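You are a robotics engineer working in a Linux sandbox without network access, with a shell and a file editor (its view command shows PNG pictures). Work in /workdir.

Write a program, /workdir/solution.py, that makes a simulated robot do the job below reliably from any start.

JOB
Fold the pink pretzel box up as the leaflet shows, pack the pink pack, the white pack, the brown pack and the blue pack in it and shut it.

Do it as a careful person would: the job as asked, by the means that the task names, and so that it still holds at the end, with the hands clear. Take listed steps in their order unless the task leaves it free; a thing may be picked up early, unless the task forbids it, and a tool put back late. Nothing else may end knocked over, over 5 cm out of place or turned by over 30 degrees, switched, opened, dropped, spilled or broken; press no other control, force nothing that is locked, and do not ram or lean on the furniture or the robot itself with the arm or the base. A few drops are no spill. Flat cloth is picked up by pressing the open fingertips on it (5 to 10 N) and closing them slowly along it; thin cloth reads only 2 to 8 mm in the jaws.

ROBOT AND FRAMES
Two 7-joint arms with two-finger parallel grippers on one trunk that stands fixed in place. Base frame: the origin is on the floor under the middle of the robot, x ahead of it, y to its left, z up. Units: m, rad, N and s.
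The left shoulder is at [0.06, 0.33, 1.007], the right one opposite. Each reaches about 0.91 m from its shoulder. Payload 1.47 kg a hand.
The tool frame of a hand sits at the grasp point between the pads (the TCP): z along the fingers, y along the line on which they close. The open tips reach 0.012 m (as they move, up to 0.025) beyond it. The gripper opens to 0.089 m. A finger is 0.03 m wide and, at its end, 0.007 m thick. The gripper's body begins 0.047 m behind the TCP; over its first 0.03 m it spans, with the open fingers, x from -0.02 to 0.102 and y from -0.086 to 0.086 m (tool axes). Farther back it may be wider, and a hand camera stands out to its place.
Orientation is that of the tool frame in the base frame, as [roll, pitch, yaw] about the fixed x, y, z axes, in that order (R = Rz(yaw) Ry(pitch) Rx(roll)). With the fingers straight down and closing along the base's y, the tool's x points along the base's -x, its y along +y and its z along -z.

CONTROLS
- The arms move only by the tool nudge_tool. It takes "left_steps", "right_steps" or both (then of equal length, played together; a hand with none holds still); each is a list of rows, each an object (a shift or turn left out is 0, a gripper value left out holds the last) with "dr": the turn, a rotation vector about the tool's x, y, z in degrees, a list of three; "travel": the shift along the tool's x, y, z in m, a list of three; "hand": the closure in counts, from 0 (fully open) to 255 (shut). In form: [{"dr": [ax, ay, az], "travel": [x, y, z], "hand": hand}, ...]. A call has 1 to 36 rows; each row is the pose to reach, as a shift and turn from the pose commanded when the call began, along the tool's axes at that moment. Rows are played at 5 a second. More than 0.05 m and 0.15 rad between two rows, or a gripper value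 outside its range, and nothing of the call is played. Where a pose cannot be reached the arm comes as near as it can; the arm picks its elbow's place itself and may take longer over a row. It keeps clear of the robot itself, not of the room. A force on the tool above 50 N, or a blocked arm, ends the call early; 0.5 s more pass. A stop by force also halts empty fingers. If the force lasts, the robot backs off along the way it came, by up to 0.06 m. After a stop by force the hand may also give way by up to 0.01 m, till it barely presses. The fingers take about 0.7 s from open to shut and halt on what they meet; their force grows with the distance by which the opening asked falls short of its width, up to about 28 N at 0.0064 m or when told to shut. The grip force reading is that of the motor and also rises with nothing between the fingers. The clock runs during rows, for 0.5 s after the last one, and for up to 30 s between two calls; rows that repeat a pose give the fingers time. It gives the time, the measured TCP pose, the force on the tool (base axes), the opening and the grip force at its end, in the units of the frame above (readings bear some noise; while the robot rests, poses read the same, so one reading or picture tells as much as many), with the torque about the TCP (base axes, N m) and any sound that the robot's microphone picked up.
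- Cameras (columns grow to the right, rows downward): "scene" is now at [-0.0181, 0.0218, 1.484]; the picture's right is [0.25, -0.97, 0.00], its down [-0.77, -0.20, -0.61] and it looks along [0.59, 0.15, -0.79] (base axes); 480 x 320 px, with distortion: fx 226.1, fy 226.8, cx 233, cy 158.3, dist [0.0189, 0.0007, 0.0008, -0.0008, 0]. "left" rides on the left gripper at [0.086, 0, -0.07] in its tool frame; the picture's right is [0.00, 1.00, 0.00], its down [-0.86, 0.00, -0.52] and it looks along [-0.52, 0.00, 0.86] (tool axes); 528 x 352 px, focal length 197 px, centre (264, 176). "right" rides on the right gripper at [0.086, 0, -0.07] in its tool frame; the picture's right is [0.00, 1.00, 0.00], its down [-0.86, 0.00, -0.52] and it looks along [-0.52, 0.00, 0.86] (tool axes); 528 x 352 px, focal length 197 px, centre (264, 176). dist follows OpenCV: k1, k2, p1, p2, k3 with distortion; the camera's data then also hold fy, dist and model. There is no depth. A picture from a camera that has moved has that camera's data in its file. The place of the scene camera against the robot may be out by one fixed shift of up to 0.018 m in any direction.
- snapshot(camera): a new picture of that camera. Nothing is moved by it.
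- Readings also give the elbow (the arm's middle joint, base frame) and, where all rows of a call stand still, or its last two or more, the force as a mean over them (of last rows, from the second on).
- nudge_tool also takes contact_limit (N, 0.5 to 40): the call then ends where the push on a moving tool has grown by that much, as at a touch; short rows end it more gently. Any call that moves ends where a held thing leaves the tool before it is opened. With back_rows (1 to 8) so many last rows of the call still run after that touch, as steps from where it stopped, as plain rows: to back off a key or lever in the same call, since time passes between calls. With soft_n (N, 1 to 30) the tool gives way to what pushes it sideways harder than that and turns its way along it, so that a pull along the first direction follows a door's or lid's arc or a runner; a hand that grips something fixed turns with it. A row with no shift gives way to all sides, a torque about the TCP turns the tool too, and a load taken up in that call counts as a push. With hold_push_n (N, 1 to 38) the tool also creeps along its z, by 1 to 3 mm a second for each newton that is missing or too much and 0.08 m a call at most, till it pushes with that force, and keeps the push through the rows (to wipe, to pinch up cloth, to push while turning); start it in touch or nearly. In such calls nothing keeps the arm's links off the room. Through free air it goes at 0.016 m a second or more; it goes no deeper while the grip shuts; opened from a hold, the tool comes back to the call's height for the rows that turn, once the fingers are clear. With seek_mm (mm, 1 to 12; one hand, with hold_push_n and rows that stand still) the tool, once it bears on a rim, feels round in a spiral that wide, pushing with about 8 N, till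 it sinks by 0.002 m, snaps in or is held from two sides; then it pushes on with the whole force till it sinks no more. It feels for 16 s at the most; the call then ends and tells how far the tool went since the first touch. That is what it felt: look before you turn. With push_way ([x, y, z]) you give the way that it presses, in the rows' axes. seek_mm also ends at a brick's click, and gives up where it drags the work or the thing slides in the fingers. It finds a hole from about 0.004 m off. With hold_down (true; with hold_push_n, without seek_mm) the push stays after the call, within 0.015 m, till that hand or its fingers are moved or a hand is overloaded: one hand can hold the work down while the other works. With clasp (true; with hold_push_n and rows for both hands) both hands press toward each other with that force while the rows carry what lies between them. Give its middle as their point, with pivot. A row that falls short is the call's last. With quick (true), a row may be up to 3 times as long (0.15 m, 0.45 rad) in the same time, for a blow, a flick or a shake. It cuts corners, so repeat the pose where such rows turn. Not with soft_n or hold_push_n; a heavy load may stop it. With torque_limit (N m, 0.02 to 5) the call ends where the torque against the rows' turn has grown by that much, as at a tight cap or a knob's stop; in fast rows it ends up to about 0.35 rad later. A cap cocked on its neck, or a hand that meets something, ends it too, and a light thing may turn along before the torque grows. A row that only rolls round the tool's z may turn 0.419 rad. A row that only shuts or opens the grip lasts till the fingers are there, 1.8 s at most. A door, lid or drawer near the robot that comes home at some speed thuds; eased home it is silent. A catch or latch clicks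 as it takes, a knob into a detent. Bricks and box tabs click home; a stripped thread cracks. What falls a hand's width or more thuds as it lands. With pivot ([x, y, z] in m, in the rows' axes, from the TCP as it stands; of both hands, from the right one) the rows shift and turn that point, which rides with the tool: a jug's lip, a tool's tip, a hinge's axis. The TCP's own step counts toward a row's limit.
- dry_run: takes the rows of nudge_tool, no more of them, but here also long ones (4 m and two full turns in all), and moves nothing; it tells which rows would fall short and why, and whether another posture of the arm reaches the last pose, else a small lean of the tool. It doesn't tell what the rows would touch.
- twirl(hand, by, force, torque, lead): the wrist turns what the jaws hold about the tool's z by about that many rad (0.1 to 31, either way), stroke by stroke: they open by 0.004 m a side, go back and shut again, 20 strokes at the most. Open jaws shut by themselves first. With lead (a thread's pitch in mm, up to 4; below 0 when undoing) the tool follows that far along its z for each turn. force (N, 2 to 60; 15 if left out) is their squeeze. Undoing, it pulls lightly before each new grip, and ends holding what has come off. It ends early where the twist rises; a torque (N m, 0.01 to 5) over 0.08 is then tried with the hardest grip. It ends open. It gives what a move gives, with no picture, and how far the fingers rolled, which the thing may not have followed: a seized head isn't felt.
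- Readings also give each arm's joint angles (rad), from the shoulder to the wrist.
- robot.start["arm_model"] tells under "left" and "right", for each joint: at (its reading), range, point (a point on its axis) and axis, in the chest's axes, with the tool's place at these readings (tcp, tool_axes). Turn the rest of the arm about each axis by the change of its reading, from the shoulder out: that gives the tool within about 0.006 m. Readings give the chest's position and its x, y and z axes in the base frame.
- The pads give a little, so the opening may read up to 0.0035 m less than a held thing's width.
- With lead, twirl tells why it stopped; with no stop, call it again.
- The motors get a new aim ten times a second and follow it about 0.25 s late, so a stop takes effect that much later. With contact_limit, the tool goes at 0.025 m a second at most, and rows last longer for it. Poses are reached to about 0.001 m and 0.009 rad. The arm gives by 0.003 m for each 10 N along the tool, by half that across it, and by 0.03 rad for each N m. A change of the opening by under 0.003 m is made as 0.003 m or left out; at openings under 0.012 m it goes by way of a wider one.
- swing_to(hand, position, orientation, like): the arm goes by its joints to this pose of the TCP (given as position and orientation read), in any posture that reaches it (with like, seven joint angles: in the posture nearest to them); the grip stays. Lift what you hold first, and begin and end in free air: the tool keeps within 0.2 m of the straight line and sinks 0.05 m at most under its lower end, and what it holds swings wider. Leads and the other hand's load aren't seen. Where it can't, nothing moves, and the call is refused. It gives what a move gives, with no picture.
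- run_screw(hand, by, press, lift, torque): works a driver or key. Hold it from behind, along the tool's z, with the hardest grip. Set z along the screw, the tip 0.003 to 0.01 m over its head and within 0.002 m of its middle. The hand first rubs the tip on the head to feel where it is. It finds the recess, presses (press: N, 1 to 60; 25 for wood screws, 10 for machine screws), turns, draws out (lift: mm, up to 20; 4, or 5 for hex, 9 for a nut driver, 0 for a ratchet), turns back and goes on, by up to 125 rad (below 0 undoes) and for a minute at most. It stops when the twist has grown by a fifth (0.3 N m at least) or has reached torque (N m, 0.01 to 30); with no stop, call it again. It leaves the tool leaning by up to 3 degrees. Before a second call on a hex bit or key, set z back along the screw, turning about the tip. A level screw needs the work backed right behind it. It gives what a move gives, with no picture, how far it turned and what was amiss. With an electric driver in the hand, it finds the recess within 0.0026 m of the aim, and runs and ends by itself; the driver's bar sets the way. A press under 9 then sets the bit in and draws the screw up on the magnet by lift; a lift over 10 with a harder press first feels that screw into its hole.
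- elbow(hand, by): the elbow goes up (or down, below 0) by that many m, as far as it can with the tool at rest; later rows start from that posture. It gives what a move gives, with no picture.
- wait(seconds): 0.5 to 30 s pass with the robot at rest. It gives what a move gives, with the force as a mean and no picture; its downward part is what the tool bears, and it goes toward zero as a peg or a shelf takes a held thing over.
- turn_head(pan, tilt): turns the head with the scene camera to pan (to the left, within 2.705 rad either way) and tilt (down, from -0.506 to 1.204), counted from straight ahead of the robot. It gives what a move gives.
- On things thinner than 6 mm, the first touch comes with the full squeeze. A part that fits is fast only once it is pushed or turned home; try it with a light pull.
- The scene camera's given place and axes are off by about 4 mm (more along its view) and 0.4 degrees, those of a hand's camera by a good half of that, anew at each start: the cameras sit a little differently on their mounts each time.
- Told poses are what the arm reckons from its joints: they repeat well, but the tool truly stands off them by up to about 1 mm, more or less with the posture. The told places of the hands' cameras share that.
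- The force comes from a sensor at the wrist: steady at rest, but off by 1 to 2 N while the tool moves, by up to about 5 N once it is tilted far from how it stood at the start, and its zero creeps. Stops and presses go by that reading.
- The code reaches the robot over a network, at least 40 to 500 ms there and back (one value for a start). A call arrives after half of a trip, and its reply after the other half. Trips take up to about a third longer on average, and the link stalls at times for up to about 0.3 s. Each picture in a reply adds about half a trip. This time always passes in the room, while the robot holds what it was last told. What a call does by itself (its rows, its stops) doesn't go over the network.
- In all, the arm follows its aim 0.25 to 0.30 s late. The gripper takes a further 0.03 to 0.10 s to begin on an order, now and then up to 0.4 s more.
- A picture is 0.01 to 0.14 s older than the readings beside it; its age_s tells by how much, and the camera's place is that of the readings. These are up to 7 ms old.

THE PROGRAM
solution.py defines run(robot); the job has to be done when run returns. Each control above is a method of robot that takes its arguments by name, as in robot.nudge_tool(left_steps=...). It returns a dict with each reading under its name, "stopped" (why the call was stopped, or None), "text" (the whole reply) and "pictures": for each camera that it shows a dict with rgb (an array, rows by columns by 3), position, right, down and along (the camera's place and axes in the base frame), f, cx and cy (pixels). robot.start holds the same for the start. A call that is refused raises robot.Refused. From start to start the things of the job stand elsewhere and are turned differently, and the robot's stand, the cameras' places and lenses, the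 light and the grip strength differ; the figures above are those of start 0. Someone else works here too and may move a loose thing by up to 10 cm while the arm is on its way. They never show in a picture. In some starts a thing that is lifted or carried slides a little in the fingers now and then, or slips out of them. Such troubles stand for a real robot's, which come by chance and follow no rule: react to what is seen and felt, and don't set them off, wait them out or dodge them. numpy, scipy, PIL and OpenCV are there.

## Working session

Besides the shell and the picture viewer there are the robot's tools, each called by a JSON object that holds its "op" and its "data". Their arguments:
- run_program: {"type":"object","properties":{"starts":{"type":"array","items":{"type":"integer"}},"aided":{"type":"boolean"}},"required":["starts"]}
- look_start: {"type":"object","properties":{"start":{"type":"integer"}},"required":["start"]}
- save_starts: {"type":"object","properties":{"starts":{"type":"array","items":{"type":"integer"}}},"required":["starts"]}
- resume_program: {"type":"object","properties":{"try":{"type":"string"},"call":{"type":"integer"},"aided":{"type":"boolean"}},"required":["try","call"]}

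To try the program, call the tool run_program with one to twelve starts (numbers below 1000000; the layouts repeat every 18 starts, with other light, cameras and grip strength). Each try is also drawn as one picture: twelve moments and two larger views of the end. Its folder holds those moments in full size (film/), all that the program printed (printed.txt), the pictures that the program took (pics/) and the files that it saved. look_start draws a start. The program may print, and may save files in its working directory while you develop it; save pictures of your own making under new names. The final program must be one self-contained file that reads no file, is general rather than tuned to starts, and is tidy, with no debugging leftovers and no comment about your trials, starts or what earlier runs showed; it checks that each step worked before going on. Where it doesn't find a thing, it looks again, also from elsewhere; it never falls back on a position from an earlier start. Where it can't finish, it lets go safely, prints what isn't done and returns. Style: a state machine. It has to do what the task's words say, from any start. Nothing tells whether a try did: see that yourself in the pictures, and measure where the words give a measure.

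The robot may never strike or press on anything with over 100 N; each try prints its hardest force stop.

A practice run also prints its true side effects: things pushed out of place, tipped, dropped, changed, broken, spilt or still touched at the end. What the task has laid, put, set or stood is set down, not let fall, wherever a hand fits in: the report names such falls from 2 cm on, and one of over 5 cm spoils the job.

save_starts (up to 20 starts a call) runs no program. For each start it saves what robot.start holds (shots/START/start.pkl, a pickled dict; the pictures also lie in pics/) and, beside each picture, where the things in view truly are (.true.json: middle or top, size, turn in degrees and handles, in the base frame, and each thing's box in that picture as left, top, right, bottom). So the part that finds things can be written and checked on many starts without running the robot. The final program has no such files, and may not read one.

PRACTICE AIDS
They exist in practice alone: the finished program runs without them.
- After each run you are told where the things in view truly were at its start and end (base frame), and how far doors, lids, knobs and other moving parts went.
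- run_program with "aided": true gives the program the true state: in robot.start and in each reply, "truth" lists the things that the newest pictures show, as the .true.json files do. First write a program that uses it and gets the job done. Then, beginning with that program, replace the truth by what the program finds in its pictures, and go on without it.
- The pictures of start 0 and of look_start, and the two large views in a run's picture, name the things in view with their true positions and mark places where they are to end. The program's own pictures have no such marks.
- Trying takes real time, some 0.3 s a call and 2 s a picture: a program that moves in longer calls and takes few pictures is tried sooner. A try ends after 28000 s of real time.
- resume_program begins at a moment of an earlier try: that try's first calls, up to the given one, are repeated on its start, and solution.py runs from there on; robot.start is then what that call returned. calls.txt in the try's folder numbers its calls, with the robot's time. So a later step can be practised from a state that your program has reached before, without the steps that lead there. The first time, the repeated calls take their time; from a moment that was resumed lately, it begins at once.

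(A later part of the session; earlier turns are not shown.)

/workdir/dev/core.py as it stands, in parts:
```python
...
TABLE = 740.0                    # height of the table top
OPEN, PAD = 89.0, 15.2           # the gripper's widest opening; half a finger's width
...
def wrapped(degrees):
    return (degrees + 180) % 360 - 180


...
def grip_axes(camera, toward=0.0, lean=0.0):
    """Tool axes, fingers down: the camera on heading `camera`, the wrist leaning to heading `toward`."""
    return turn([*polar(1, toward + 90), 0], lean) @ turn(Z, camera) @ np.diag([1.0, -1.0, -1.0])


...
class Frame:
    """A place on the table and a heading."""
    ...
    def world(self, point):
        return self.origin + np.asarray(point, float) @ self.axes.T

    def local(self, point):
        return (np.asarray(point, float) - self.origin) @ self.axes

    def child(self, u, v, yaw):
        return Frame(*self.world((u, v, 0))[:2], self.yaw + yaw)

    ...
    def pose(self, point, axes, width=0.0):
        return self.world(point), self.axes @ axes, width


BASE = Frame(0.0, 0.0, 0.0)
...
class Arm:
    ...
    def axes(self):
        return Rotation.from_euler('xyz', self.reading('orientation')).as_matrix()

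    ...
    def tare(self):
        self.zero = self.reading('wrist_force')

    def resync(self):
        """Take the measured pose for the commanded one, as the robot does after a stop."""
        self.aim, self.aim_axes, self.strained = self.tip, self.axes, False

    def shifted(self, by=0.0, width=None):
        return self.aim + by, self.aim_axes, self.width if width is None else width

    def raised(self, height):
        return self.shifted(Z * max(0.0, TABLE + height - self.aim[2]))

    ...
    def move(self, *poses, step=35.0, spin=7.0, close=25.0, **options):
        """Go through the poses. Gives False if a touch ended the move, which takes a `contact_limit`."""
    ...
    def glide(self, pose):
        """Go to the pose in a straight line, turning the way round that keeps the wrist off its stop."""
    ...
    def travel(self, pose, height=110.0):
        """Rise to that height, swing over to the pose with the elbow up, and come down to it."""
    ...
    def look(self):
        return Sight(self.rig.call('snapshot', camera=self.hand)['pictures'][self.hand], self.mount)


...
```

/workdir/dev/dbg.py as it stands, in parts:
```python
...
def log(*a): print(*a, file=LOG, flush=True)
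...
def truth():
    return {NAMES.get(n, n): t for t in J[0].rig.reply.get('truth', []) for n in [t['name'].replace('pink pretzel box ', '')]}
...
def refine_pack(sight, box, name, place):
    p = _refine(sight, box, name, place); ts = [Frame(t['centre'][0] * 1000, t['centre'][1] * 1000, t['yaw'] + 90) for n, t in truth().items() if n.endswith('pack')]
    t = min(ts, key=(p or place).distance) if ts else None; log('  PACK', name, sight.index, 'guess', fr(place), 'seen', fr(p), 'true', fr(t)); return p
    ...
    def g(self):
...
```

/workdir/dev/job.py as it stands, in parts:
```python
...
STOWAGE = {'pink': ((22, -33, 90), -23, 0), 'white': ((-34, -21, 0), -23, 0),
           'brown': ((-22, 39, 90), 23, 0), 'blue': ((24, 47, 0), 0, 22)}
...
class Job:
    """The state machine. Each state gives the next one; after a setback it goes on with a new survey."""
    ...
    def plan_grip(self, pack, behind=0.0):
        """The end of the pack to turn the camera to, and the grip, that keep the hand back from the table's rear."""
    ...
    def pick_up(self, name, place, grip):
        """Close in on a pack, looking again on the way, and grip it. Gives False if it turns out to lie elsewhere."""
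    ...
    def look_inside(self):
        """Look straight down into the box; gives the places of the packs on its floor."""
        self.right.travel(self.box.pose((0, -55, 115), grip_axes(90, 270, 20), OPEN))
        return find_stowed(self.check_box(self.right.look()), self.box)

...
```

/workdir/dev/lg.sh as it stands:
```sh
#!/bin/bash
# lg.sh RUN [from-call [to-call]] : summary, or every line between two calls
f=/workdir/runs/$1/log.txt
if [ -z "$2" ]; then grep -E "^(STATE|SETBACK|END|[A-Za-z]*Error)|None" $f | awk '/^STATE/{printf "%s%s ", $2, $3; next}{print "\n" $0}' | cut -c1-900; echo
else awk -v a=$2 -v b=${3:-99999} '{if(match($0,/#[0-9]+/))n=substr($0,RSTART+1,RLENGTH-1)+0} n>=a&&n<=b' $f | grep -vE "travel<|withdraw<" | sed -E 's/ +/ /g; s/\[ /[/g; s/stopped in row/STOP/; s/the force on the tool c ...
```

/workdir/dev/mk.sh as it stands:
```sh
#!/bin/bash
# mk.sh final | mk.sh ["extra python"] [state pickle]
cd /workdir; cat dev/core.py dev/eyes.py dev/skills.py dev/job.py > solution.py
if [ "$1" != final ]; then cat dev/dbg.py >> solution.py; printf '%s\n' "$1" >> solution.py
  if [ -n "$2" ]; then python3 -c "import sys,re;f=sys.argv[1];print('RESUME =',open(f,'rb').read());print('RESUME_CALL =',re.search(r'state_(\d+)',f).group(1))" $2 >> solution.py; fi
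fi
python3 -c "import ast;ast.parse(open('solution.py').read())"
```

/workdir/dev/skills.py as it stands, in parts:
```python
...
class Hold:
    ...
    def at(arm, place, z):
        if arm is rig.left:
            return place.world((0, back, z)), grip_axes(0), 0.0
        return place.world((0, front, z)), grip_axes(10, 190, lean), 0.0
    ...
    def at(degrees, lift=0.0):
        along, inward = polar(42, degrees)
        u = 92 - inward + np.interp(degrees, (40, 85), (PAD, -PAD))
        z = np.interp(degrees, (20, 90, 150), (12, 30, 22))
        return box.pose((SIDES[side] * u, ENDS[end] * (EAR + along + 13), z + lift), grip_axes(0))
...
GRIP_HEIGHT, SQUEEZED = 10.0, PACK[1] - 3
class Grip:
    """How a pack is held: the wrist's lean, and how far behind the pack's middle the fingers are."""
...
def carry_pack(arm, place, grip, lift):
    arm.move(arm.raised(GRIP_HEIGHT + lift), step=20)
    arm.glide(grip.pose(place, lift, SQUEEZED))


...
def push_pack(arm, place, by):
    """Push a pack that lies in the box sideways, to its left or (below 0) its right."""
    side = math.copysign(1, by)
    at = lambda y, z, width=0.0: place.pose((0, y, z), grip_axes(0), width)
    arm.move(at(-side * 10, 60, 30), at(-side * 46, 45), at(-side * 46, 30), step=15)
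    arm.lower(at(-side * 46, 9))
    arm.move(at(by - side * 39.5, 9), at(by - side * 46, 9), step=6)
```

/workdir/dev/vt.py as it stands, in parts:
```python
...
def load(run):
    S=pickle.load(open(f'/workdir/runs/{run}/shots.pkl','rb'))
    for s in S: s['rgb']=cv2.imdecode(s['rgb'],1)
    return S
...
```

View /tmp/a.png

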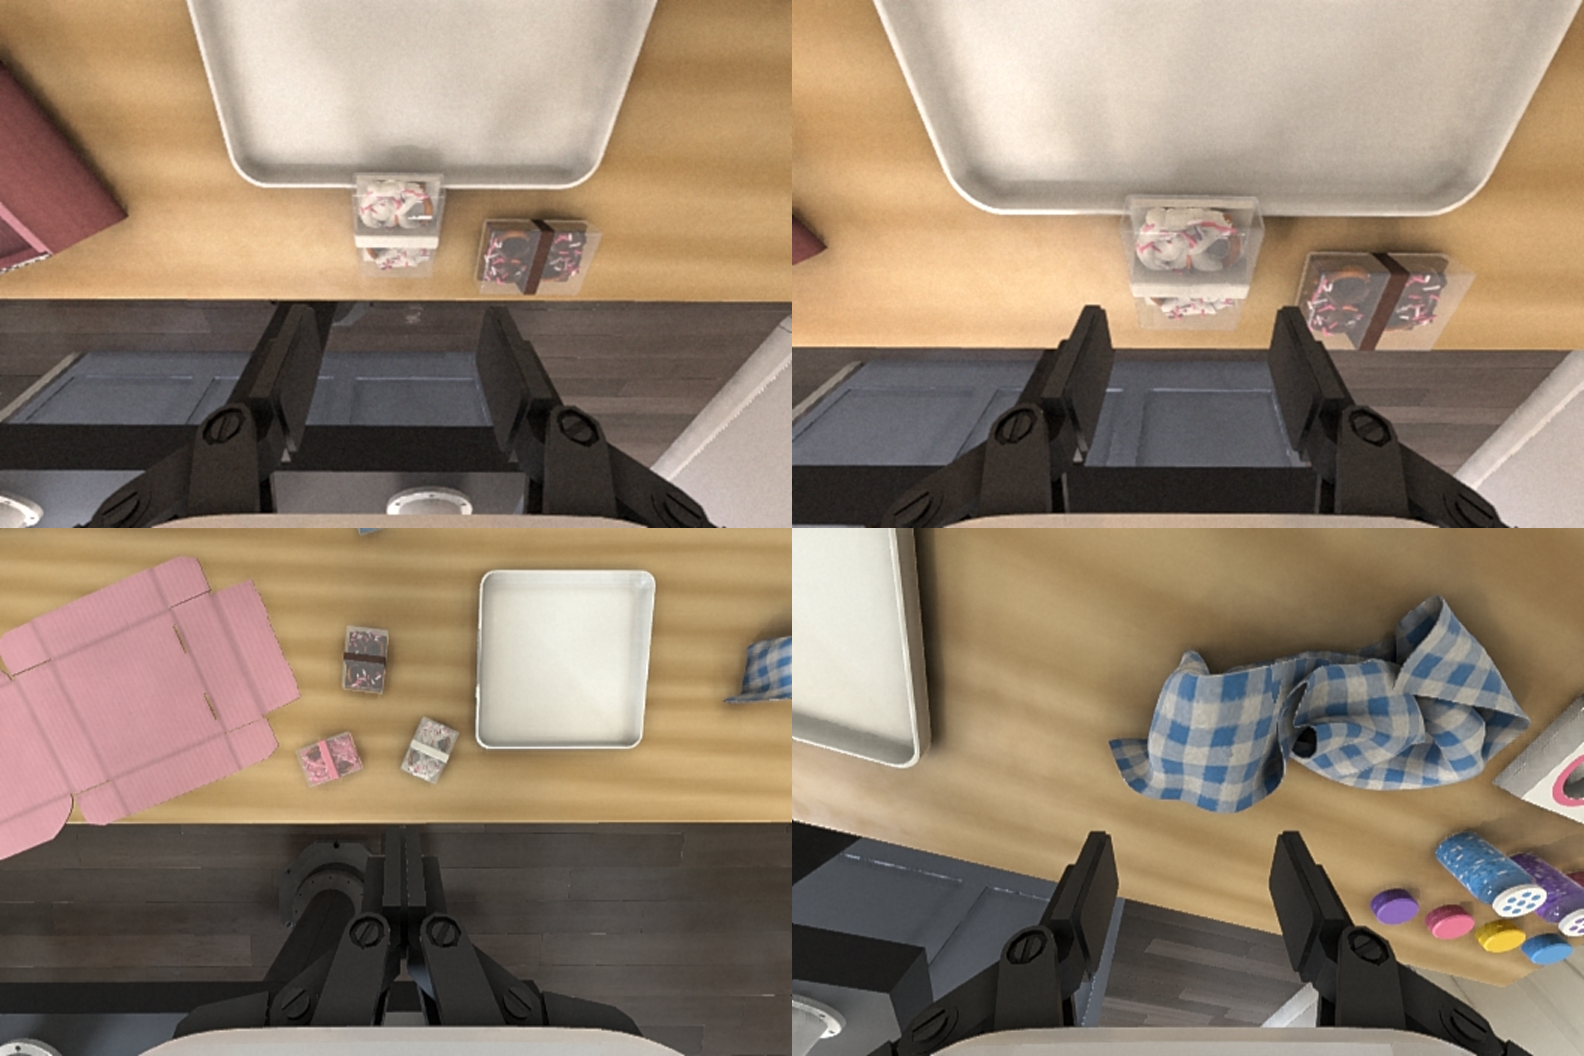

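```bash
cd /workdir
cat > /tmp/x.py <<'E'
def drop(self, name, at, yaw, moving=(0, 0)):
    arm = self.right
    place, grip = self.plan_grip(self.packs[name], 0)
    while not self.pick_up(name, place, grip): place, grip = self.plan_grip(self.packs[name], 0)
    goal = Frame(*at, yaw)
    carry_pack(arm, goal, grip, 66); arm.carrying = False
    d = np.array([*moving, 0.0])
    arm.move(arm.shifted(d, 66), arm.shifted(2 * d, 66), step=45)
    arm.resync()
    T = truth()
def views(self):
    self.look_inside()
    self.right.travel(self.box.pose((-55, 0, 115), grip_axes(0, 180, 20), OPEN)); self.right.look()
    log('TRUE', [(n, self.box.local(np.array(t['centre']) * 1000).round(), round(t['yaw'] + 90 - self.box.yaw)) for n, t in truth().items() if n.endswith('pack')])
def lookouts(self):
    for x, spread in ((500, 0), (640, -60), (430, 120)):
        self.right.travel(BASE.pose((x, -230 - spread, 285), grip_axes(0, 180, 25)), height=240); self.right.look()
    log('TRUE', [(n, (np.array(t['centre']) * 1000).round(), round(t['yaw'] + 90)) for n, t in truth().items() if n.endswith('pack')])
def closeup(self, name):
    t = truth().get(name + ' pack')
    if t:
        self.packs[name] = Frame(t['centre'][0] * 1000, t['centre'][1] * 1000, t['yaw'] + 90)
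        place, grip = self.plan_grip(self.packs[name], 0)
        for z in (100, 40): self.right.travel(grip.pose(place, z, 64)); refine_pack(self.right.look(), self.box, name, place)
def fill(self):
    b = self.box; w = lambda u, v: b.world((u, v, 0))[:2]
    drop(self, 'white', (650, -280), 30); lookouts(self); closeup(self, 'white')
    drop(self, 'pink', w(10, -105), b.yaw + 80, 35 * b.axes[:2, 1]); views(self)
    drop(self, 'brown', w(-10, -45), b.yaw + 70, 35 * b.axes[:2, 1]); views(self)
    drop(self, 'blue', w(-30, -135), b.yaw + 10, 35 * b.axes[:2, 1]); views(self); lookouts(self); closeup(self, 'blue')
    drop(self, 'white', w(10, -10), b.yaw + 10, 25 * b.axes[:2, 1]); views(self)
Job.fill = fill
E
ls runs/067_start10/*fill*; dev/mk.sh "$(cat /tmp/x.py)" runs/067_start10/state_354_fill.pkl
```

```text
runs/067_start10/state_354_fill.pkl
runs/067_start10/state_403_fill.pkl
runs/067_start10/state_431_fill.pkl
```

{"op": "resume_program", "data": {"try": "067_start10", "call": 354, "aided": true}}

```text
start 10: the program ran to its end; ended at 845 s after 106 calls; force stops 0; side effects: wb pack white was dropped, not set down; wb pack brown was dropped, not set down; pink pack was let fall 4 cm into its place; white pack was let fall 6 cm into its place; brown pack was let fall 6 cm into its place; picture: runs/068_start10/film.png
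truly, at the start (base frame, m): pink pretzel box middle [0.629, 0.169, 0.741], turned -26.0 degrees; pink pack middle [0.518, -0.025, 0.752], turned 7.0 degrees; pink pretzel box inside top [0.629, 0.17, 0.742], turned -26.0 degrees; white pack middle [0.562, -0.132, 0.75], turned -93.0 degrees; brown pack middle [0.778, -0.045, 0.75], turned -6.0 degrees; blue pack middle [0.679, -0.076, 0.75], turned -123.0 degrees; pink pretzel box left side middle [0.529, 0.217, 0.741], turned to 0.0 degrees (shut 90.0, open 0.0); pink pretzel box left back ear middle [0.579, 0.319, 0.741], turned to 0.0 degrees (shut 90.0, open 0.0); pink pretzel box back wall middle [0.679, 0.271, 0.741], turned to -0.0 degrees (shut 90.0, open 0.0); pink pretzel box left front ear middle [0.479, 0.115, 0.741], turned to -0.0 degrees (shut 90.0, open 0.0); pink pretzel box front wall middle [0.578, 0.066, 0.741], turned to -0.0 degrees (shut 90.0, open 0.0); pink pretzel box right side middle [0.728, 0.12, 0.741], turned to -0.0 degrees (shut 90.0, open 0.0); pink pretzel box right back ear middle [0.777, 0.222, 0.741], turned to 0.0 degrees (shut 90.0, open 0.0); pink pretzel box left lid wing middle [0.637, 0.419, 0.741], turned to 0.0 degrees (shut 90.0, open 0.0); pink pretzel box lid middle [0.727, 0.371, 0.741], turned to 0.0 degrees (shut 90.0, open 0.0); pink pretzel box wall top middle [0.566, 0.04, 0.741], turned to -0.0 degrees (shut 90.0, open 0.0)
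truly, at the end (base frame, m): pink pretzel box middle [0.578, 0.02, 0.741], turned 17.0 degrees; pink pack middle [0.576, -0.143, 0.75], turned -68.0 degrees; pink pretzel box inside top [0.578, 0.021, 0.742], turned 17.0 degrees; white pack middle [0.656, -0.275, 0.754], turned -67.0 degrees; brown pack middle [0.497, -0.253, 0.75], turned 65.0 degrees; blue pack middle [0.68, -0.481, 0.75], turned 179.0 degrees; pink pretzel box lid flap middle [0.487, 0.313, 0.767], turned to 89.9 degrees (shut 90.0, open 0.0); pink pretzel box left lid wing middle [0.434, 0.213, 0.764], turned to 90.5 degrees (shut 90.0, open 0.0); pink pretzel box right lid wing middle [0.586, 0.261, 0.764], turned to 91.9 degrees (shut 90.0, open 0.0); pink pretzel box lid middle [0.511, 0.234, 0.742], turned to 0.9 degrees (shut 90.0, open 0.0); white tray middle [0.66, -0.29, 0.75], turned -90.0 degrees; pink pretzel box wall top middle [0.604, -0.062, 0.795], turned to 82.0 degrees (shut 90.0, open 0.0); pink pretzel box back wall middle [0.544, 0.129, 0.741], turned to 0.0 degrees (shut 90.0, open 0.0); pink pretzel box left back ear middle [0.501, 0.082, 0.768], turned to 94.0 degrees (shut 90.0, open 0.0); pink pretzel box front wall middle [0.604, -0.064, 0.768], turned to 89.5 degrees (shut 90.0, open 0.0); pink pretzel box inner wall middle [0.603, -0.059, 0.769], turned to 97.2 degrees (shut 90.0, open 0.0)
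truly, parts that move: pink pretzel box left side turns from 90 (shut) to 0 (open) degrees: 0 at the start, 0 to 143.5 on the way, 88.9 at the end; pink pretzel box left back ear turns from 90 (shut) to 0 (open) degrees: 0 at the start, -9.8 to 172 on the way, 94 at the end; pink pretzel box back wall turns from 90 (shut) to 0 (open) degrees: -0 at the start, -0.8 to 90.5 on the way, 0 at the end; pink pretzel box left front ear turns from 90 (shut) to 0 (open) degrees: -0 at the start, -9.8 to 166.7 on the way, 89.6 at the end; pink pretzel box front wall turns from 90 (shut) to 0 (open) degrees: -0 at the start, -0 to 96.4 on the way, 89.5 at the end; pink pretzel box right side turns from 90 (shut) to 0 (open) degrees: -0 at the start, -0 to 144.4 on the way, 88.9 at the end; pink pretzel box right back ear turns from 90 (shut) to 0 (open) degrees: 0 at the start, -11.5 to 172 on the way, 91.8 at the end; pink pretzel box left lid wing turns from 90 (shut) to 0 (open) degrees: 0 at the start, -0.1 to 172 on the way, 90.5 at the end
survey: the right hand lost what it held
survey: the box or a pack was not found
survey: the box or a pack was not found
ABORT survey the box or a pack was not found
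Not done: not every pack is in the box, the lid is not shut.
```

```bash
cd /workdir && dev/lg.sh 068_start10 354 425 | grep -vE "pick_up<|take_pack|lookouts|survey<" | cut -c1-200; cat > /tmp/v.py <<'E'
exec(open('/workdir/dev/vt.py').read())
A=load(sys.argv[1]); ims=[A[int(i)]['rgb'][...,::-1] for i in sys.argv[2:]]
while len(ims)%3: ims.append(ims[0]*0)
cv2.imwrite('/tmp/a.png',np.vstack([np.hstack(ims[i:i+3]) for i in range(0,len(ims),3)]))
E
sed -i '1i import sys' /tmp/v.py; cp /tmp/v.py dev/v.py; python3 -c "
exec(open('dev/vt.py').read()); print([(i,s['call'],s['hand'][0]) for i,s in enumerate(load('068_start10'))])"
```

```text
 PACK white 0 guess [540 -495 0.0] seen [540 -495 0.0] true [541 -495 1.0]
 PACK white 1 guess [540 -495 0.0] seen [540 -495 2.0] true [541 -495 1.0]
 #363 t696 r carry_pack<drop [-191.9 -477.8 75.9] F[-0.1 0.1 -0.1] w52.0 
 #364 t698 r glide<carry_pack [-22. -306.1 75.8] F[-0.1 -0.3 -0.2] w52.0 wt=82 fw=90 nfe=90 iw=97 ffe=90 
 #365 t699 r drop<fill [-22.1 -305.6 72.5] F[-0.1 0.1 0.1] w65.6 
TRUE [('pink pack', array([494., -260., 750.]), -1), ('white pack', array([656., -275., 754.]), 23), ('brown pack', array([499., -378., 750.]), 89), ('blue pack', array([680., -481., 750.]), 269)]
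 #374 t714 r closeup<fill [-14.9 -302.9 110.7] F[-0.2 0.1 0.3] w0.0 
 PACK white 5 guess [656 -275 23.0] seen [654 -278 23.0] true [656 -275 23.0]
 #377 t718 r closeup<fill [-14.8 -303. 109.8] F[-0.1 0. 0.4] w64.3 
 PACK white 6 guess [656 -275 23.0] seen None true [656 -275 23.0]
 PACK pink 7 guess [495 -260 0.0] seen [494 -259 -2.0] true [494 -260 -1.0]
 PACK pink 8 guess [494 -259 -2.0] seen [493 -260 -2.0] true [494 -260 -1.0]
 #388 t731 r carry_pack<drop [-166. -239.3 75.9] F[0.1 0.1 -0.2] w52.4 
 #389 t735 r glide<carry_pack [9.8 -104.8 76.3] F[0. 0. -0.3] w52.4 
 #390 t736 r drop<fill [9.9 -35.7 72.3] F[0.1 -0.3 0. ] w66.0 
 #392 t739 r look_inside<views [0.3 -54.5 115. ] F[-0.3 -0.1 0. ] w66.0 
 FIT [9] [579 18 17.5] [81, 82] err [0.4 -1.5] 0.4 fl=88(90) fbe=90 fw=92(92) nbe=92(94) nw=91 
 STOWED 9 true
 #395 t745 r views<fill [-55.6 0.1 115. ] F[-0.1 0.3 0. ] w88.8 
TRUE [('pink pack', array([-52., -153., 10.]), 4), ('white pack', array([-15., -303., 14.]), 5), ('brown pack', array([-196., -354., 10.]), 71), ('blue pack', array([-54., -506., 10.]), 251)]
 PACK brown 11 guess [500 -380 -90.0] seen [499 -377 -90.0] true [499 -378 89.0]
 PACK brown 12 guess [499 -377 -90.0] seen [499 -377 -90.0] true [499 -378 89.0]
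 #405 t759 r carry_pack<drop [-194.9 -352.8 75.9] F[0.1 -0.3 -0.4] w52.0 
 #406 t762 r glide<carry_pack [-100.5 -194.8 76.1] F[-0.1 -0.2 -0.1] w48.8 STOP 13 (right hand): the held thing left the tool; the commanded pose is now th 
 #407 t764 r open_up<let_go [-100.4 -194.6 65.7] F[-0. -0.1 0. ] w88.8 
 #410 t769 l open_up<let_go [10.3 290.2 164.7] F[-0.1 0.3 0. ] w88.8 
STATE survey #412 t772
 FIT [13, 14] [579 20 17.4] [201, 224] err [0.4 0.5] 0.4 fl=88(90) fbe=93(92) fw=92(92) nbe=93(94) nw=91(90) 
 FIT [15, 16] [578 20 17.5] [258, 265] err [0.2 0.2] 0.5 fl=89(90) fbe=93(92) fw=93(92) nbe=98 nw=93 
[(0, 357, 'r'), (1, 359, 'r'), (2, 369, 'r'), (3, 371, 'r'), (4, 373, 'r'), (5, 376, 'r'), (6, 379, 'r'), (7, 382, 'r'), (8, 384, 'r'), (9, 394, 'r'), (10, 396, 'r'), (11, 399, 'r'), (12, 401, 'r'), (13, 419, 'l'), (14, 420, 'r'), (15, 423, 'l'), (16, 424, 'r'), (17, 427, 'l'), (18, 428, 'r'), (19, 435, 'l'), (20, 436, 'r'), (21, 439, 'l'), (22, 440, 'r'), (23, 443, 'l'), (24, 444, 'r'), (25, 451, 'l'), (26, 452, 'r'), (27, 455, 'l'), (28, 456, 'r'), (29, 459, 'l'), (30, 460, 'r')]
```

```bash
cd /workdir
cat > /tmp/x.py <<'E'
def tp(self, name):
    t = truth()[name + ' pack']; return Frame(t['centre'][0] * 1000, t['centre'][1] * 1000, t['yaw'] + 90), t['centre'][2] * 1000 - TABLE
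def views(self, name):
    self.look_inside(); p, z = tp(self, name)
    log('TRUE', name, len(SHOTS) - 1, self.box.local(p.origin)[:2], round(z), round(wrapped(p.yaw - self.box.yaw)), np.array(truth()[name + ' pack']['size']) * 1000)
def regrip(self, name):
    arm = self.right; p, z = tp(self, name); p = Frame(p.x, p.y, self.box.yaw + (p.yaw - self.box.yaw + 45) % 180 - 45); g = Grip()
    arm.travel(g.pose(p, 65, 66)); arm.tare(); arm.move(g.pose(p, max(z - 14, 2), 66), step=8, contact_limit=4)
    arm.move(arm.shifted(width=SQUEEZED), arm.shifted(width=SQUEEZED), close=8); log('GRIP', arm.opening, arm.height)
    arm.move(arm.raised(85), step=20)
    return abs(arm.opening - 52) < 2.5
def down(self, name):
    arm = self.right; goal = self.box.child(*STOWAGE[name][0]); g = Grip()
    arm.glide(g.pose(goal, 75, SQUEEZED)); arm.tare(); arm.move(g.pose(goal, 3, SQUEEZED), step=8, contact_limit=4)
    arm.move(arm.shifted(width=60), arm.shifted(width=60), arm.shifted(Z * 30, 60), step=12)
def drop(self, lane, v):
    arm = self.right; g = Grip(); at = lambda v, w: g.pose(self.box.child(lane, v, 90), 62, w)
    arm.glide(at(v - 105, SQUEEZED)); arm.carrying = False
    arm.move(at(v - 70, SQUEEZED), at(v - 35, SQUEEZED), at(v, 58), at(v + 35, 58), step=45); arm.resync()
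def fill(self):
    self.look_inside()
    for name, lane, vs in (('pink', 10, (-100, -85, -70)), ('white', -22, (-90, -65)), ('brown', 0, (-85, -25)), ('blue', 0, (-75, -10))):
        place, grip = self.plan_grip(self.packs[name], 0)
        while not self.pick_up(name, place, grip): place, grip = self.plan_grip(self.packs[name], 0)
        self.right.move(self.right.raised(76))
        for v in vs:
            log('DROP', name, lane, v); drop(self, lane, v); views(self, name)
            if not regrip(self, name): return
            down(self, name); views(self, name)
            if v != vs[-1] and not regrip(self, name): return
        if name == 'blue': return
        if regrip(self, name): down(self, name)
        push_pack(self.right, self.box.child(*STOWAGE[name][0]), STOWAGE[name][1]); views(self, name)
Job.fill = fill
MAX_FAILS = -1
Job.let_go = lambda self: sys.exit(pickle.dump(SHOTS, open('shots.pkl', 'wb')))
E
dev/mk.sh "$(cat /tmp/x.py)" runs/067_start6/state_355_fill.pkl
```

```text
(no output)
```

{"op": "resume_program", "data": {"try": "067_start6", "call": 355, "aided": true}}

```text
start 6: the program ran to its end; ended at 715 s after 76 calls; force stops 0; side effects: wb pack pink was dropped, not set down; pink pack was let fall 5 cm into its place; picture: runs/069_start6/film.png
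truly, at the start (base frame, m): pink pretzel box middle [0.459, 0.251, 0.741], turned 15.0 degrees; pink pack middle [0.372, 0.011, 0.75], turned -150.0 degrees; pink pretzel box inside top [0.459, 0.252, 0.742], turned 15.0 degrees; white pack middle [0.387, -0.109, 0.75], turned -71.0 degrees; brown pack middle [0.482, -0.025, 0.75], turned -97.0 degrees; blue pack middle [0.652, -0.03, 0.75], turned 96.0 degrees; pink pretzel box back wall middle [0.43, 0.362, 0.741], turned to -0.0 degrees (shut 90.0, open 0.0); pink pretzel box right side middle [0.566, 0.279, 0.741], turned to -0.0 degrees (shut 90.0, open 0.0); pink pretzel box left side middle [0.352, 0.223, 0.741], turned to -0.0 degrees (shut 90.0, open 0.0); pink pretzel box right back ear middle [0.537, 0.389, 0.741], turned to 0.0 degrees (shut 90.0, open 0.0); pink pretzel box left back ear middle [0.324, 0.333, 0.741], turned to 0.0 degrees (shut 90.0, open 0.0); pink pretzel box front wall middle [0.488, 0.141, 0.741], turned to -0.0 degrees (shut 90.0, open 0.0); pink pretzel box wall top middle [0.496, 0.112, 0.741], turned to -0.0 degrees (shut 90.0, open 0.0); pink pretzel box right front ear middle [0.595, 0.169, 0.741], turned to -0.0 degrees (shut 90.0, open 0.0); pink pretzel box left front ear middle [0.381, 0.113, 0.741], turned to -0.0 degrees (shut 90.0, open 0.0); pink pretzel box lid middle [0.402, 0.469, 0.741], turned to 0.0 degrees (shut 90.0, open 0.0)
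truly, at the end (base frame, m): pink pretzel box middle [0.419, 0.049, 0.741], turned 21.0 degrees; pink pack middle [0.475, -0.06, 0.777], turned 16.0 degrees; pink pretzel box inside top [0.419, 0.05, 0.742], turned 21.0 degrees; white pack middle [0.523, -0.479, 0.75], turned 0.0 degrees; brown pack middle [0.35, -0.356, 0.75], turned -89.0 degrees; blue pack middle [0.375, -0.619, 0.75], turned 89.0 degrees; pink pretzel box wall top middle [0.45, -0.031, 0.795], turned to 85.6 degrees (shut 90.0, open 0.0); pink pretzel box front wall middle [0.45, -0.033, 0.768], turned to 89.5 degrees (shut 90.0, open 0.0); pink pretzel box inner wall middle [0.449, -0.028, 0.769], turned to 93.6 degrees (shut 90.0, open 0.0); pink pretzel box left front ear middle [0.399, -0.05, 0.768], turned to 89.6 degrees (shut 90.0, open 0.0); pink pretzel box right front ear middle [0.501, -0.011, 0.768], turned to 89.6 degrees (shut 90.0, open 0.0); pink pretzel box right lid wing middle [0.413, 0.29, 0.766], turned to 89.7 degrees (shut 90.0, open 0.0); pink pretzel box lid flap middle [0.309, 0.337, 0.772], turned to 86.4 degrees (shut 90.0, open 0.0); pink pretzel box lid middle [0.339, 0.258, 0.745], turned to 2.6 degrees (shut 90.0, open 0.0); pink pretzel box left side middle [0.341, 0.019, 0.768], turned to 90.2 degrees (shut 90.0, open 0.0); pink pretzel box left lid wing middle [0.263, 0.232, 0.766], turned to 89.7 degrees (shut 90.0, open 0.0)
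truly, parts that move: pink pretzel box back wall turns from 90 (shut) to 0 (open) degrees: -0 at the start, -2.3 to 90.4 on the way, 0 at the end; pink pretzel box right side turns from 90 (shut) to 0 (open) degrees: -0 at the start, -0 to 141 on the way, 89.1 at the end; pink pretzel box left side turns from 90 (shut) to 0 (open) degrees: -0 at the start, -0 to 144.9 on the way, 90.2 at the end; pink pretzel box right back ear turns from 90 (shut) to 0 (open) degrees: 0 at the start, -5.3 to 172 on the way, 90.4 at the end; pink pretzel box left back ear turns from 90 (shut) to 0 (open) degrees: 0 at the start, -12.6 to 172 on the way, 90.1 at the end; pink pretzel box front wall turns from 90 (shut) to 0 (open) degrees: -0 at the start, -0 to 96.7 on the way, 89.5 at the end; pink pretzel box wall top turns from 90 (shut) to 0 (open) degrees: -0 at the start, -0.1 to 88.4 on the way, 85.6 at the end; pink pretzel box right front ear turns from 90 (shut) to 0 (open) degrees: -0 at the start, -5.3 to 162.3 on the way, 89.6 at the end
survey: the box is not where it was
```

```bash
cd /workdir && wc -l dev/core.py dev/eyes.py dev/skills.py dev/job.py dev/dbg.py && cat dev/core.py
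```

```text
  298 dev/core.py
  362 dev/eyes.py
  331 dev/skills.py
  415 dev/job.py
  100 dev/dbg.py
 1506 total
"""Fold the pretzel box as its leaflet shows, pack the four packs into it and shut it.

One hand pins the card while the other folds it. Everything is found with the hand cameras, by fitting
a model of the box to the pictures. Lengths are in mm and angles in degrees.
"""
import math
import re
from collections import Counter
from contextlib import suppress

import cv2
import numpy as np
from scipy.spatial.transform import Rotation

X, Y, Z = np.eye(3)
TABLE = 740.0                    # height of the table top
OPEN, PAD = 89.0, 15.2           # the gripper's widest opening; half a finger's width
GIVE = 0.55                      # how far the arm yields, in mm per newton
CARD, PACK = 1.6, (74.0, 52.0, 21.0)
SIDE, WALL, EAR, LID, FLAP, WING = 83.5, 87.1, 84.8, 141.1, 308.0, 80.0   # creases, from the floor's middle
SIDES, ENDS = {'far': 1, 'near': -1}, {'back': 1, 'front': -1}


class Setback(Exception):
    """Something did not come out as it should have."""


def require(condition, otherwise):
    if not condition:
        raise Setback(otherwise)


# ---------------------------------------------------------------- geometry

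def turn(axis, degrees):
    return Rotation.from_rotvec(np.asarray(axis, float) * math.radians(degrees)).as_matrix()


def polar(length, degrees):
    return length * np.array([math.cos(math.radians(degrees)), math.sin(math.radians(degrees))])


def wrapped(degrees):
    return (degrees + 180) % 360 - 180


def heading(vector):
    return math.degrees(math.atan2(vector[1], vector[0]))


def grip_axes(camera, toward=0.0, lean=0.0):
    """Tool axes, fingers down: the camera on heading `camera`, the wrist leaning to heading `toward`."""
    return turn([*polar(1, toward + 90), 0], lean) @ turn(Z, camera) @ np.diag([1.0, -1.0, -1.0])


def tip_reach(width):
    """How far the finger tips stand out beyond the TCP; they swing on an arc."""
    return math.sqrt(55.0 ** 2 - (width / 2 - 9.0) ** 2) - 29.8


class Frame:
    """A place on the table and a heading."""

    def __init__(self, x, y, yaw):
        self.x, self.y, self.yaw = x, y, yaw
        self.origin, self.axes = np.array([x, y, TABLE]), turn(Z, yaw)

    def world(self, point):
        return self.origin + np.asarray(point, float) @ self.axes.T

    def local(self, point):
        return (np.asarray(point, float) - self.origin) @ self.axes

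    def child(self, u, v, yaw):
        return Frame(*self.world((u, v, 0))[:2], self.yaw + yaw)

    def toward(self, other, share):
        return Frame(*(self.origin + share * (other.origin - self.origin))[:2], self.yaw + share * (other.yaw - self.yaw))

    def distance(self, other):
        return float(np.linalg.norm(self.origin - other.origin))

    def near(self, other, distance, degrees):
        return self.distance(other) < distance and abs(self.yaw - other.yaw) < degrees

    def pose(self, point, axes, width=0.0):
        return self.world(point), self.axes @ axes, width


BASE = Frame(0.0, 0.0, 0.0)


# ---------------------------------------------------------------- the arms

class Kinematics:
    def __init__(self, start, hand):
        model, chest = start['arm_model'][hand], np.array(start['chest position'])
        self.rest, self.range = np.array(model['at']), np.array(model['range'])
        self.points = (np.array(model['point']) + chest) * 1000
        self.axes = np.array(model['axis']) / np.linalg.norm(model['axis'], axis=1)[:, None]
        self.tcp = (np.array(model['tcp']) + chest) * 1000
        self.tool = np.array(model['tool_axes']).T
        self.shoulder, self.sign = self.points[0], np.sign(self.axes[0, 2])

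    def forward(self, q):
        turns = Rotation.from_rotvec(self.axes * (q - self.rest)[:, None]).as_matrix()
        R, t, points, axes = np.eye(3), np.zeros(3), np.empty((7, 3)), np.empty((7, 3))
        for i in range(7):
            points[i], axes[i] = R @ self.points[i] + t, R @ self.axes[i]
            t, R = t + R @ (self.points[i] - turns[i] @ self.points[i]), R @ turns[i]
        return R @ self.tcp + t, R @ self.tool, points, axes

    def inverse(self, tcp, tool):
        """Joint angles with the elbow up, and whether they reach that pose with room to spare."""
        bearing = math.radians(heading(tcp - self.shoulder))
        q = np.array([self.sign * bearing, 0.3, 0.0, 1.8, 0.0, 1.0, 0.0])
        roll = self.forward(q)[1].T @ tool
        q[6] = self.sign * math.atan2(roll[1, 0] - roll[0, 1], roll[0, 0] + roll[1, 1])
        free = [0, 1, 3, 4, 5, 6]
        for _ in range(60):
            t, R, points, axes = self.forward(q)
            miss = np.r_[tcp - t, 300 * Rotation.from_matrix(tool @ R.T).as_rotvec()]
            if np.linalg.norm(miss) < 0.2:
                break
            J = np.vstack([np.cross(axes, t - points).T, 300 * axes.T])[:, free]
            dq = np.linalg.solve(J.T @ J + 400 * np.eye(6), J.T @ miss)
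            q[free] += dq / max(1, np.abs(dq).max() / 0.4)
        q[6] = (q[6] + math.pi) % (2 * math.pi) - math.pi
        spare = np.minimum(q - self.range[:, 0], self.range[:, 1] - q).min()
        return q, np.linalg.norm(miss) < 1 and spare > 0.08 and q[3] > 0.7


class Arm:
    """One arm. A pose is (the point midway between the finger tips, tool axes, opening)."""

    def __init__(self, rig, hand):
        self.rig, self.hand = rig, hand
        self.kinematics = Kinematics(rig.robot.start, hand)
        self.width, self.zero, self.mount = min(self.opening, OPEN), np.zeros(3), np.zeros(6)
        self.carrying = False
        self.resync()

    def reading(self, name):
        return np.array(self.rig.reply[self.hand + '_' + name])

    @property
    def axes(self):
        return Rotation.from_euler('xyz', self.reading('orientation')).as_matrix()

    @property
    def opening(self):
        return float(self.reading('width')) * 1000

    @property
    def tip(self):
        return self.reading('position') * 1000 + self.axes[:, 2] * tip_reach(self.width)

    @property
    def height(self):
        return self.tip[2] - TABLE

    @property
    def force(self):
        return self.reading('wrist_force') - self.zero

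    def tare(self):
        self.zero = self.reading('wrist_force')

    def resync(self):
        """Take the measured pose for the commanded one, as the robot does after a stop."""
        self.aim, self.aim_axes, self.strained = self.tip, self.axes, False

    def shifted(self, by=0.0, width=None):
        return self.aim + by, self.aim_axes, self.width if width is None else width

    def raised(self, height):
        return self.shifted(Z * max(0.0, TABLE + height - self.aim[2]))

    def is_at(self, pose):
        return np.linalg.norm(self.tip - pose[0]) < 12 and np.linalg.norm(self.axes - pose[1]) < 0.1

    def reaches(self, pose):
        tip, R, width = pose
        return self.kinematics.inverse(tip - R[:, 2] * tip_reach(width), R)[1]

    def rows(self, poses):
        tcp = self.aim - self.aim_axes[:, 2] * tip_reach(self.width)
        return [{'travel': ((tip - R[:, 2] * tip_reach(width) - tcp) @ self.aim_axes / 1000).tolist(),
                 'dr': Rotation.from_matrix(self.aim_axes.T @ R).as_rotvec(degrees=True).tolist(),
                 'hand': int(round(255 * np.clip(1 - width / OPEN, 0, 1)))} for tip, R, width in poses]

    def subdivide(self, poses, step, spin, close):
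        out, (p0, R0, w0) = [], self.shifted()
        for p1, R1, w1 in poses:
            twist = Rotation.from_matrix(R0.T @ R1).as_rotvec(degrees=True)
            n = math.ceil(max(1, np.linalg.norm(p1 - p0) / step, np.linalg.norm(twist) / spin, abs(w1 - w0) / close))
            out += [(p0 + (p1 - p0) * k, R0 @ turn(twist, k), w0 + (w1 - w0) * k) for k in np.arange(1, n + 1) / n]
            p0, R0, w0 = p1, R1, w1
        return out

    def move(self, *poses, step=35.0, spin=7.0, close=25.0, **options):
        """Go through the poses. Gives False if a touch ended the move, which takes a `contact_limit`."""
        poses = self.subdivide(poses, step, spin, close)
        while poses:
            batch = poses[:36]
            stopped = self.rig.call('nudge_tool', **{self.hand + '_steps': self.rows(batch)}, **options)['stopped']
            row = re.search(r'row (\d+)', stopped or '')
            played = int(np.clip(int(row.group(1)), 1, len(batch))) if row else len(batch)
            self.aim, self.aim_axes, self.width = batch[played - 1]
            miss = 0 if self.strained else np.linalg.norm(self.tip - self.aim) - np.linalg.norm(self.force)
            if stopped or miss > 4:
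                self.resync()
            if not stopped:
                require(miss < 15, f'the {self.hand} arm fell short')
            elif 'left the tool' in stopped:
                require(not self.carrying, f'the {self.hand} hand lost what it held')
                played = min(played, max(len(poses) - 1, 1))
            else:
                require('contact_limit' in options, f'the {self.hand} arm was stopped: {stopped}')
                return False
            poses = poses[played:]
        return True

    def lower(self, *poses):
        """Go gently through what should be free air."""
        require(self.move(*poses, step=10, contact_limit=6), f'the {self.hand} hand met something on its way')

    def press(self, newtons, way, rows=8, **options):
        """Creep along `way` until the tool pushes with that force."""
        self.strained = True
        self.move(*[self.shifted()] * rows, hold_push_n=float(np.clip(newtons - self.zero @ way, 1, 38)),
                  push_way=(way @ self.aim_axes).tolist(), **options)
        self.aim = self.aim + way * ((self.tip - self.aim - GIVE * self.force) @ way)

    def withdraw(self, height=110.0):
        """Ease off whatever the hand presses on and go straight up."""
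        tip = self.tip
        self.strained = True
        self.move((tip, self.aim_axes, self.width), (tip + Z * 25, self.aim_axes, self.width), step=6)
        self.resync()
        self.move(self.raised(height))

    def glide(self, pose):
        """Go to the pose in a straight line, turning the way round that keeps the wrist off its stop."""
        (p0, R0, _), (p1, R1, width) = self.shifted(), pose
        bearings = [heading(p - self.kinematics.shoulder) for p in (p0, p1)]
        swing = np.diff([bearing + wrapped(heading(R[:, 0]) - bearing) for bearing, R in zip(bearings, (R0, R1))])[0]
        tilt = Rotation.from_matrix((turn(Z, swing) @ R0).T @ R1).as_rotvec(degrees=True)
        shares = np.linspace(0, 1, 2 + int(abs(swing) / 45))[1:]
        self.move(*[(p0 + (p1 - p0) * k, turn(Z, swing * k) @ R0 @ turn(tilt, k), width) for k in shares], spin=8)

    def travel(self, pose, height=110.0):
        """Rise to that height, swing over to the pose with the elbow up, and come down to it."""
        tip, R, width = pose
        if self.aim[2] < TABLE + height - 5:
            self.move(self.raised(height))
        over = tip + Z * max(0.0, TABLE + height - tip[2])
        tcp = over - R[:, 2] * tip_reach(self.width)
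        try:
            stopped = self.rig.call('swing_to', hand=self.hand, position=(tcp / 1000).tolist(),
                                    orientation=Rotation.from_matrix(R).as_euler('xyz').tolist(),
                                    like=self.kinematics.inverse(tcp, R)[0].tolist())['stopped']
        except Setback:
            self.glide((over, R, self.width))
        else:
            self.resync()
            require(not stopped, f'the {self.hand} arm was stopped: {stopped}')
            self.aim, self.aim_axes = over, R
        if over[2] > tip[2] or abs(width - self.width) > 1:
            self.move(pose, close=45)

    def look(self):
        return Sight(self.rig.call('snapshot', camera=self.hand)['pictures'][self.hand], self.mount)


class Rig:
    """The robot, its latest readings and the number of clicks heard."""

    def __init__(self, robot):
        self.robot, self.reply, self.clicks = robot, robot.start, 0
        self.left, self.right = Arm(self, 'left'), Arm(self, 'right')

    def move_both(self, left, right, **options):
        """Take both hands through their poses, one row each."""
        stopped = self.call('nudge_tool', left_steps=self.left.rows(left), right_steps=self.right.rows(right), **options)['stopped']
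        for arm, poses in ((self.left, left), (self.right, right)):
            arm.aim, arm.aim_axes, arm.width = poses[-1]
            if stopped:
                arm.resync()

    def call(self, control, **arguments):
        try:
            reply = getattr(self.robot, control)(**arguments)
        except self.robot.Refused as refusal:
            raise Setback(f'{control} was refused: {refusal}') from refusal
        self.clicks += str(reply.get('heard')).count('click')
        self.reply = {**self.reply, 'stopped': None, **reply}
        return self.reply
```

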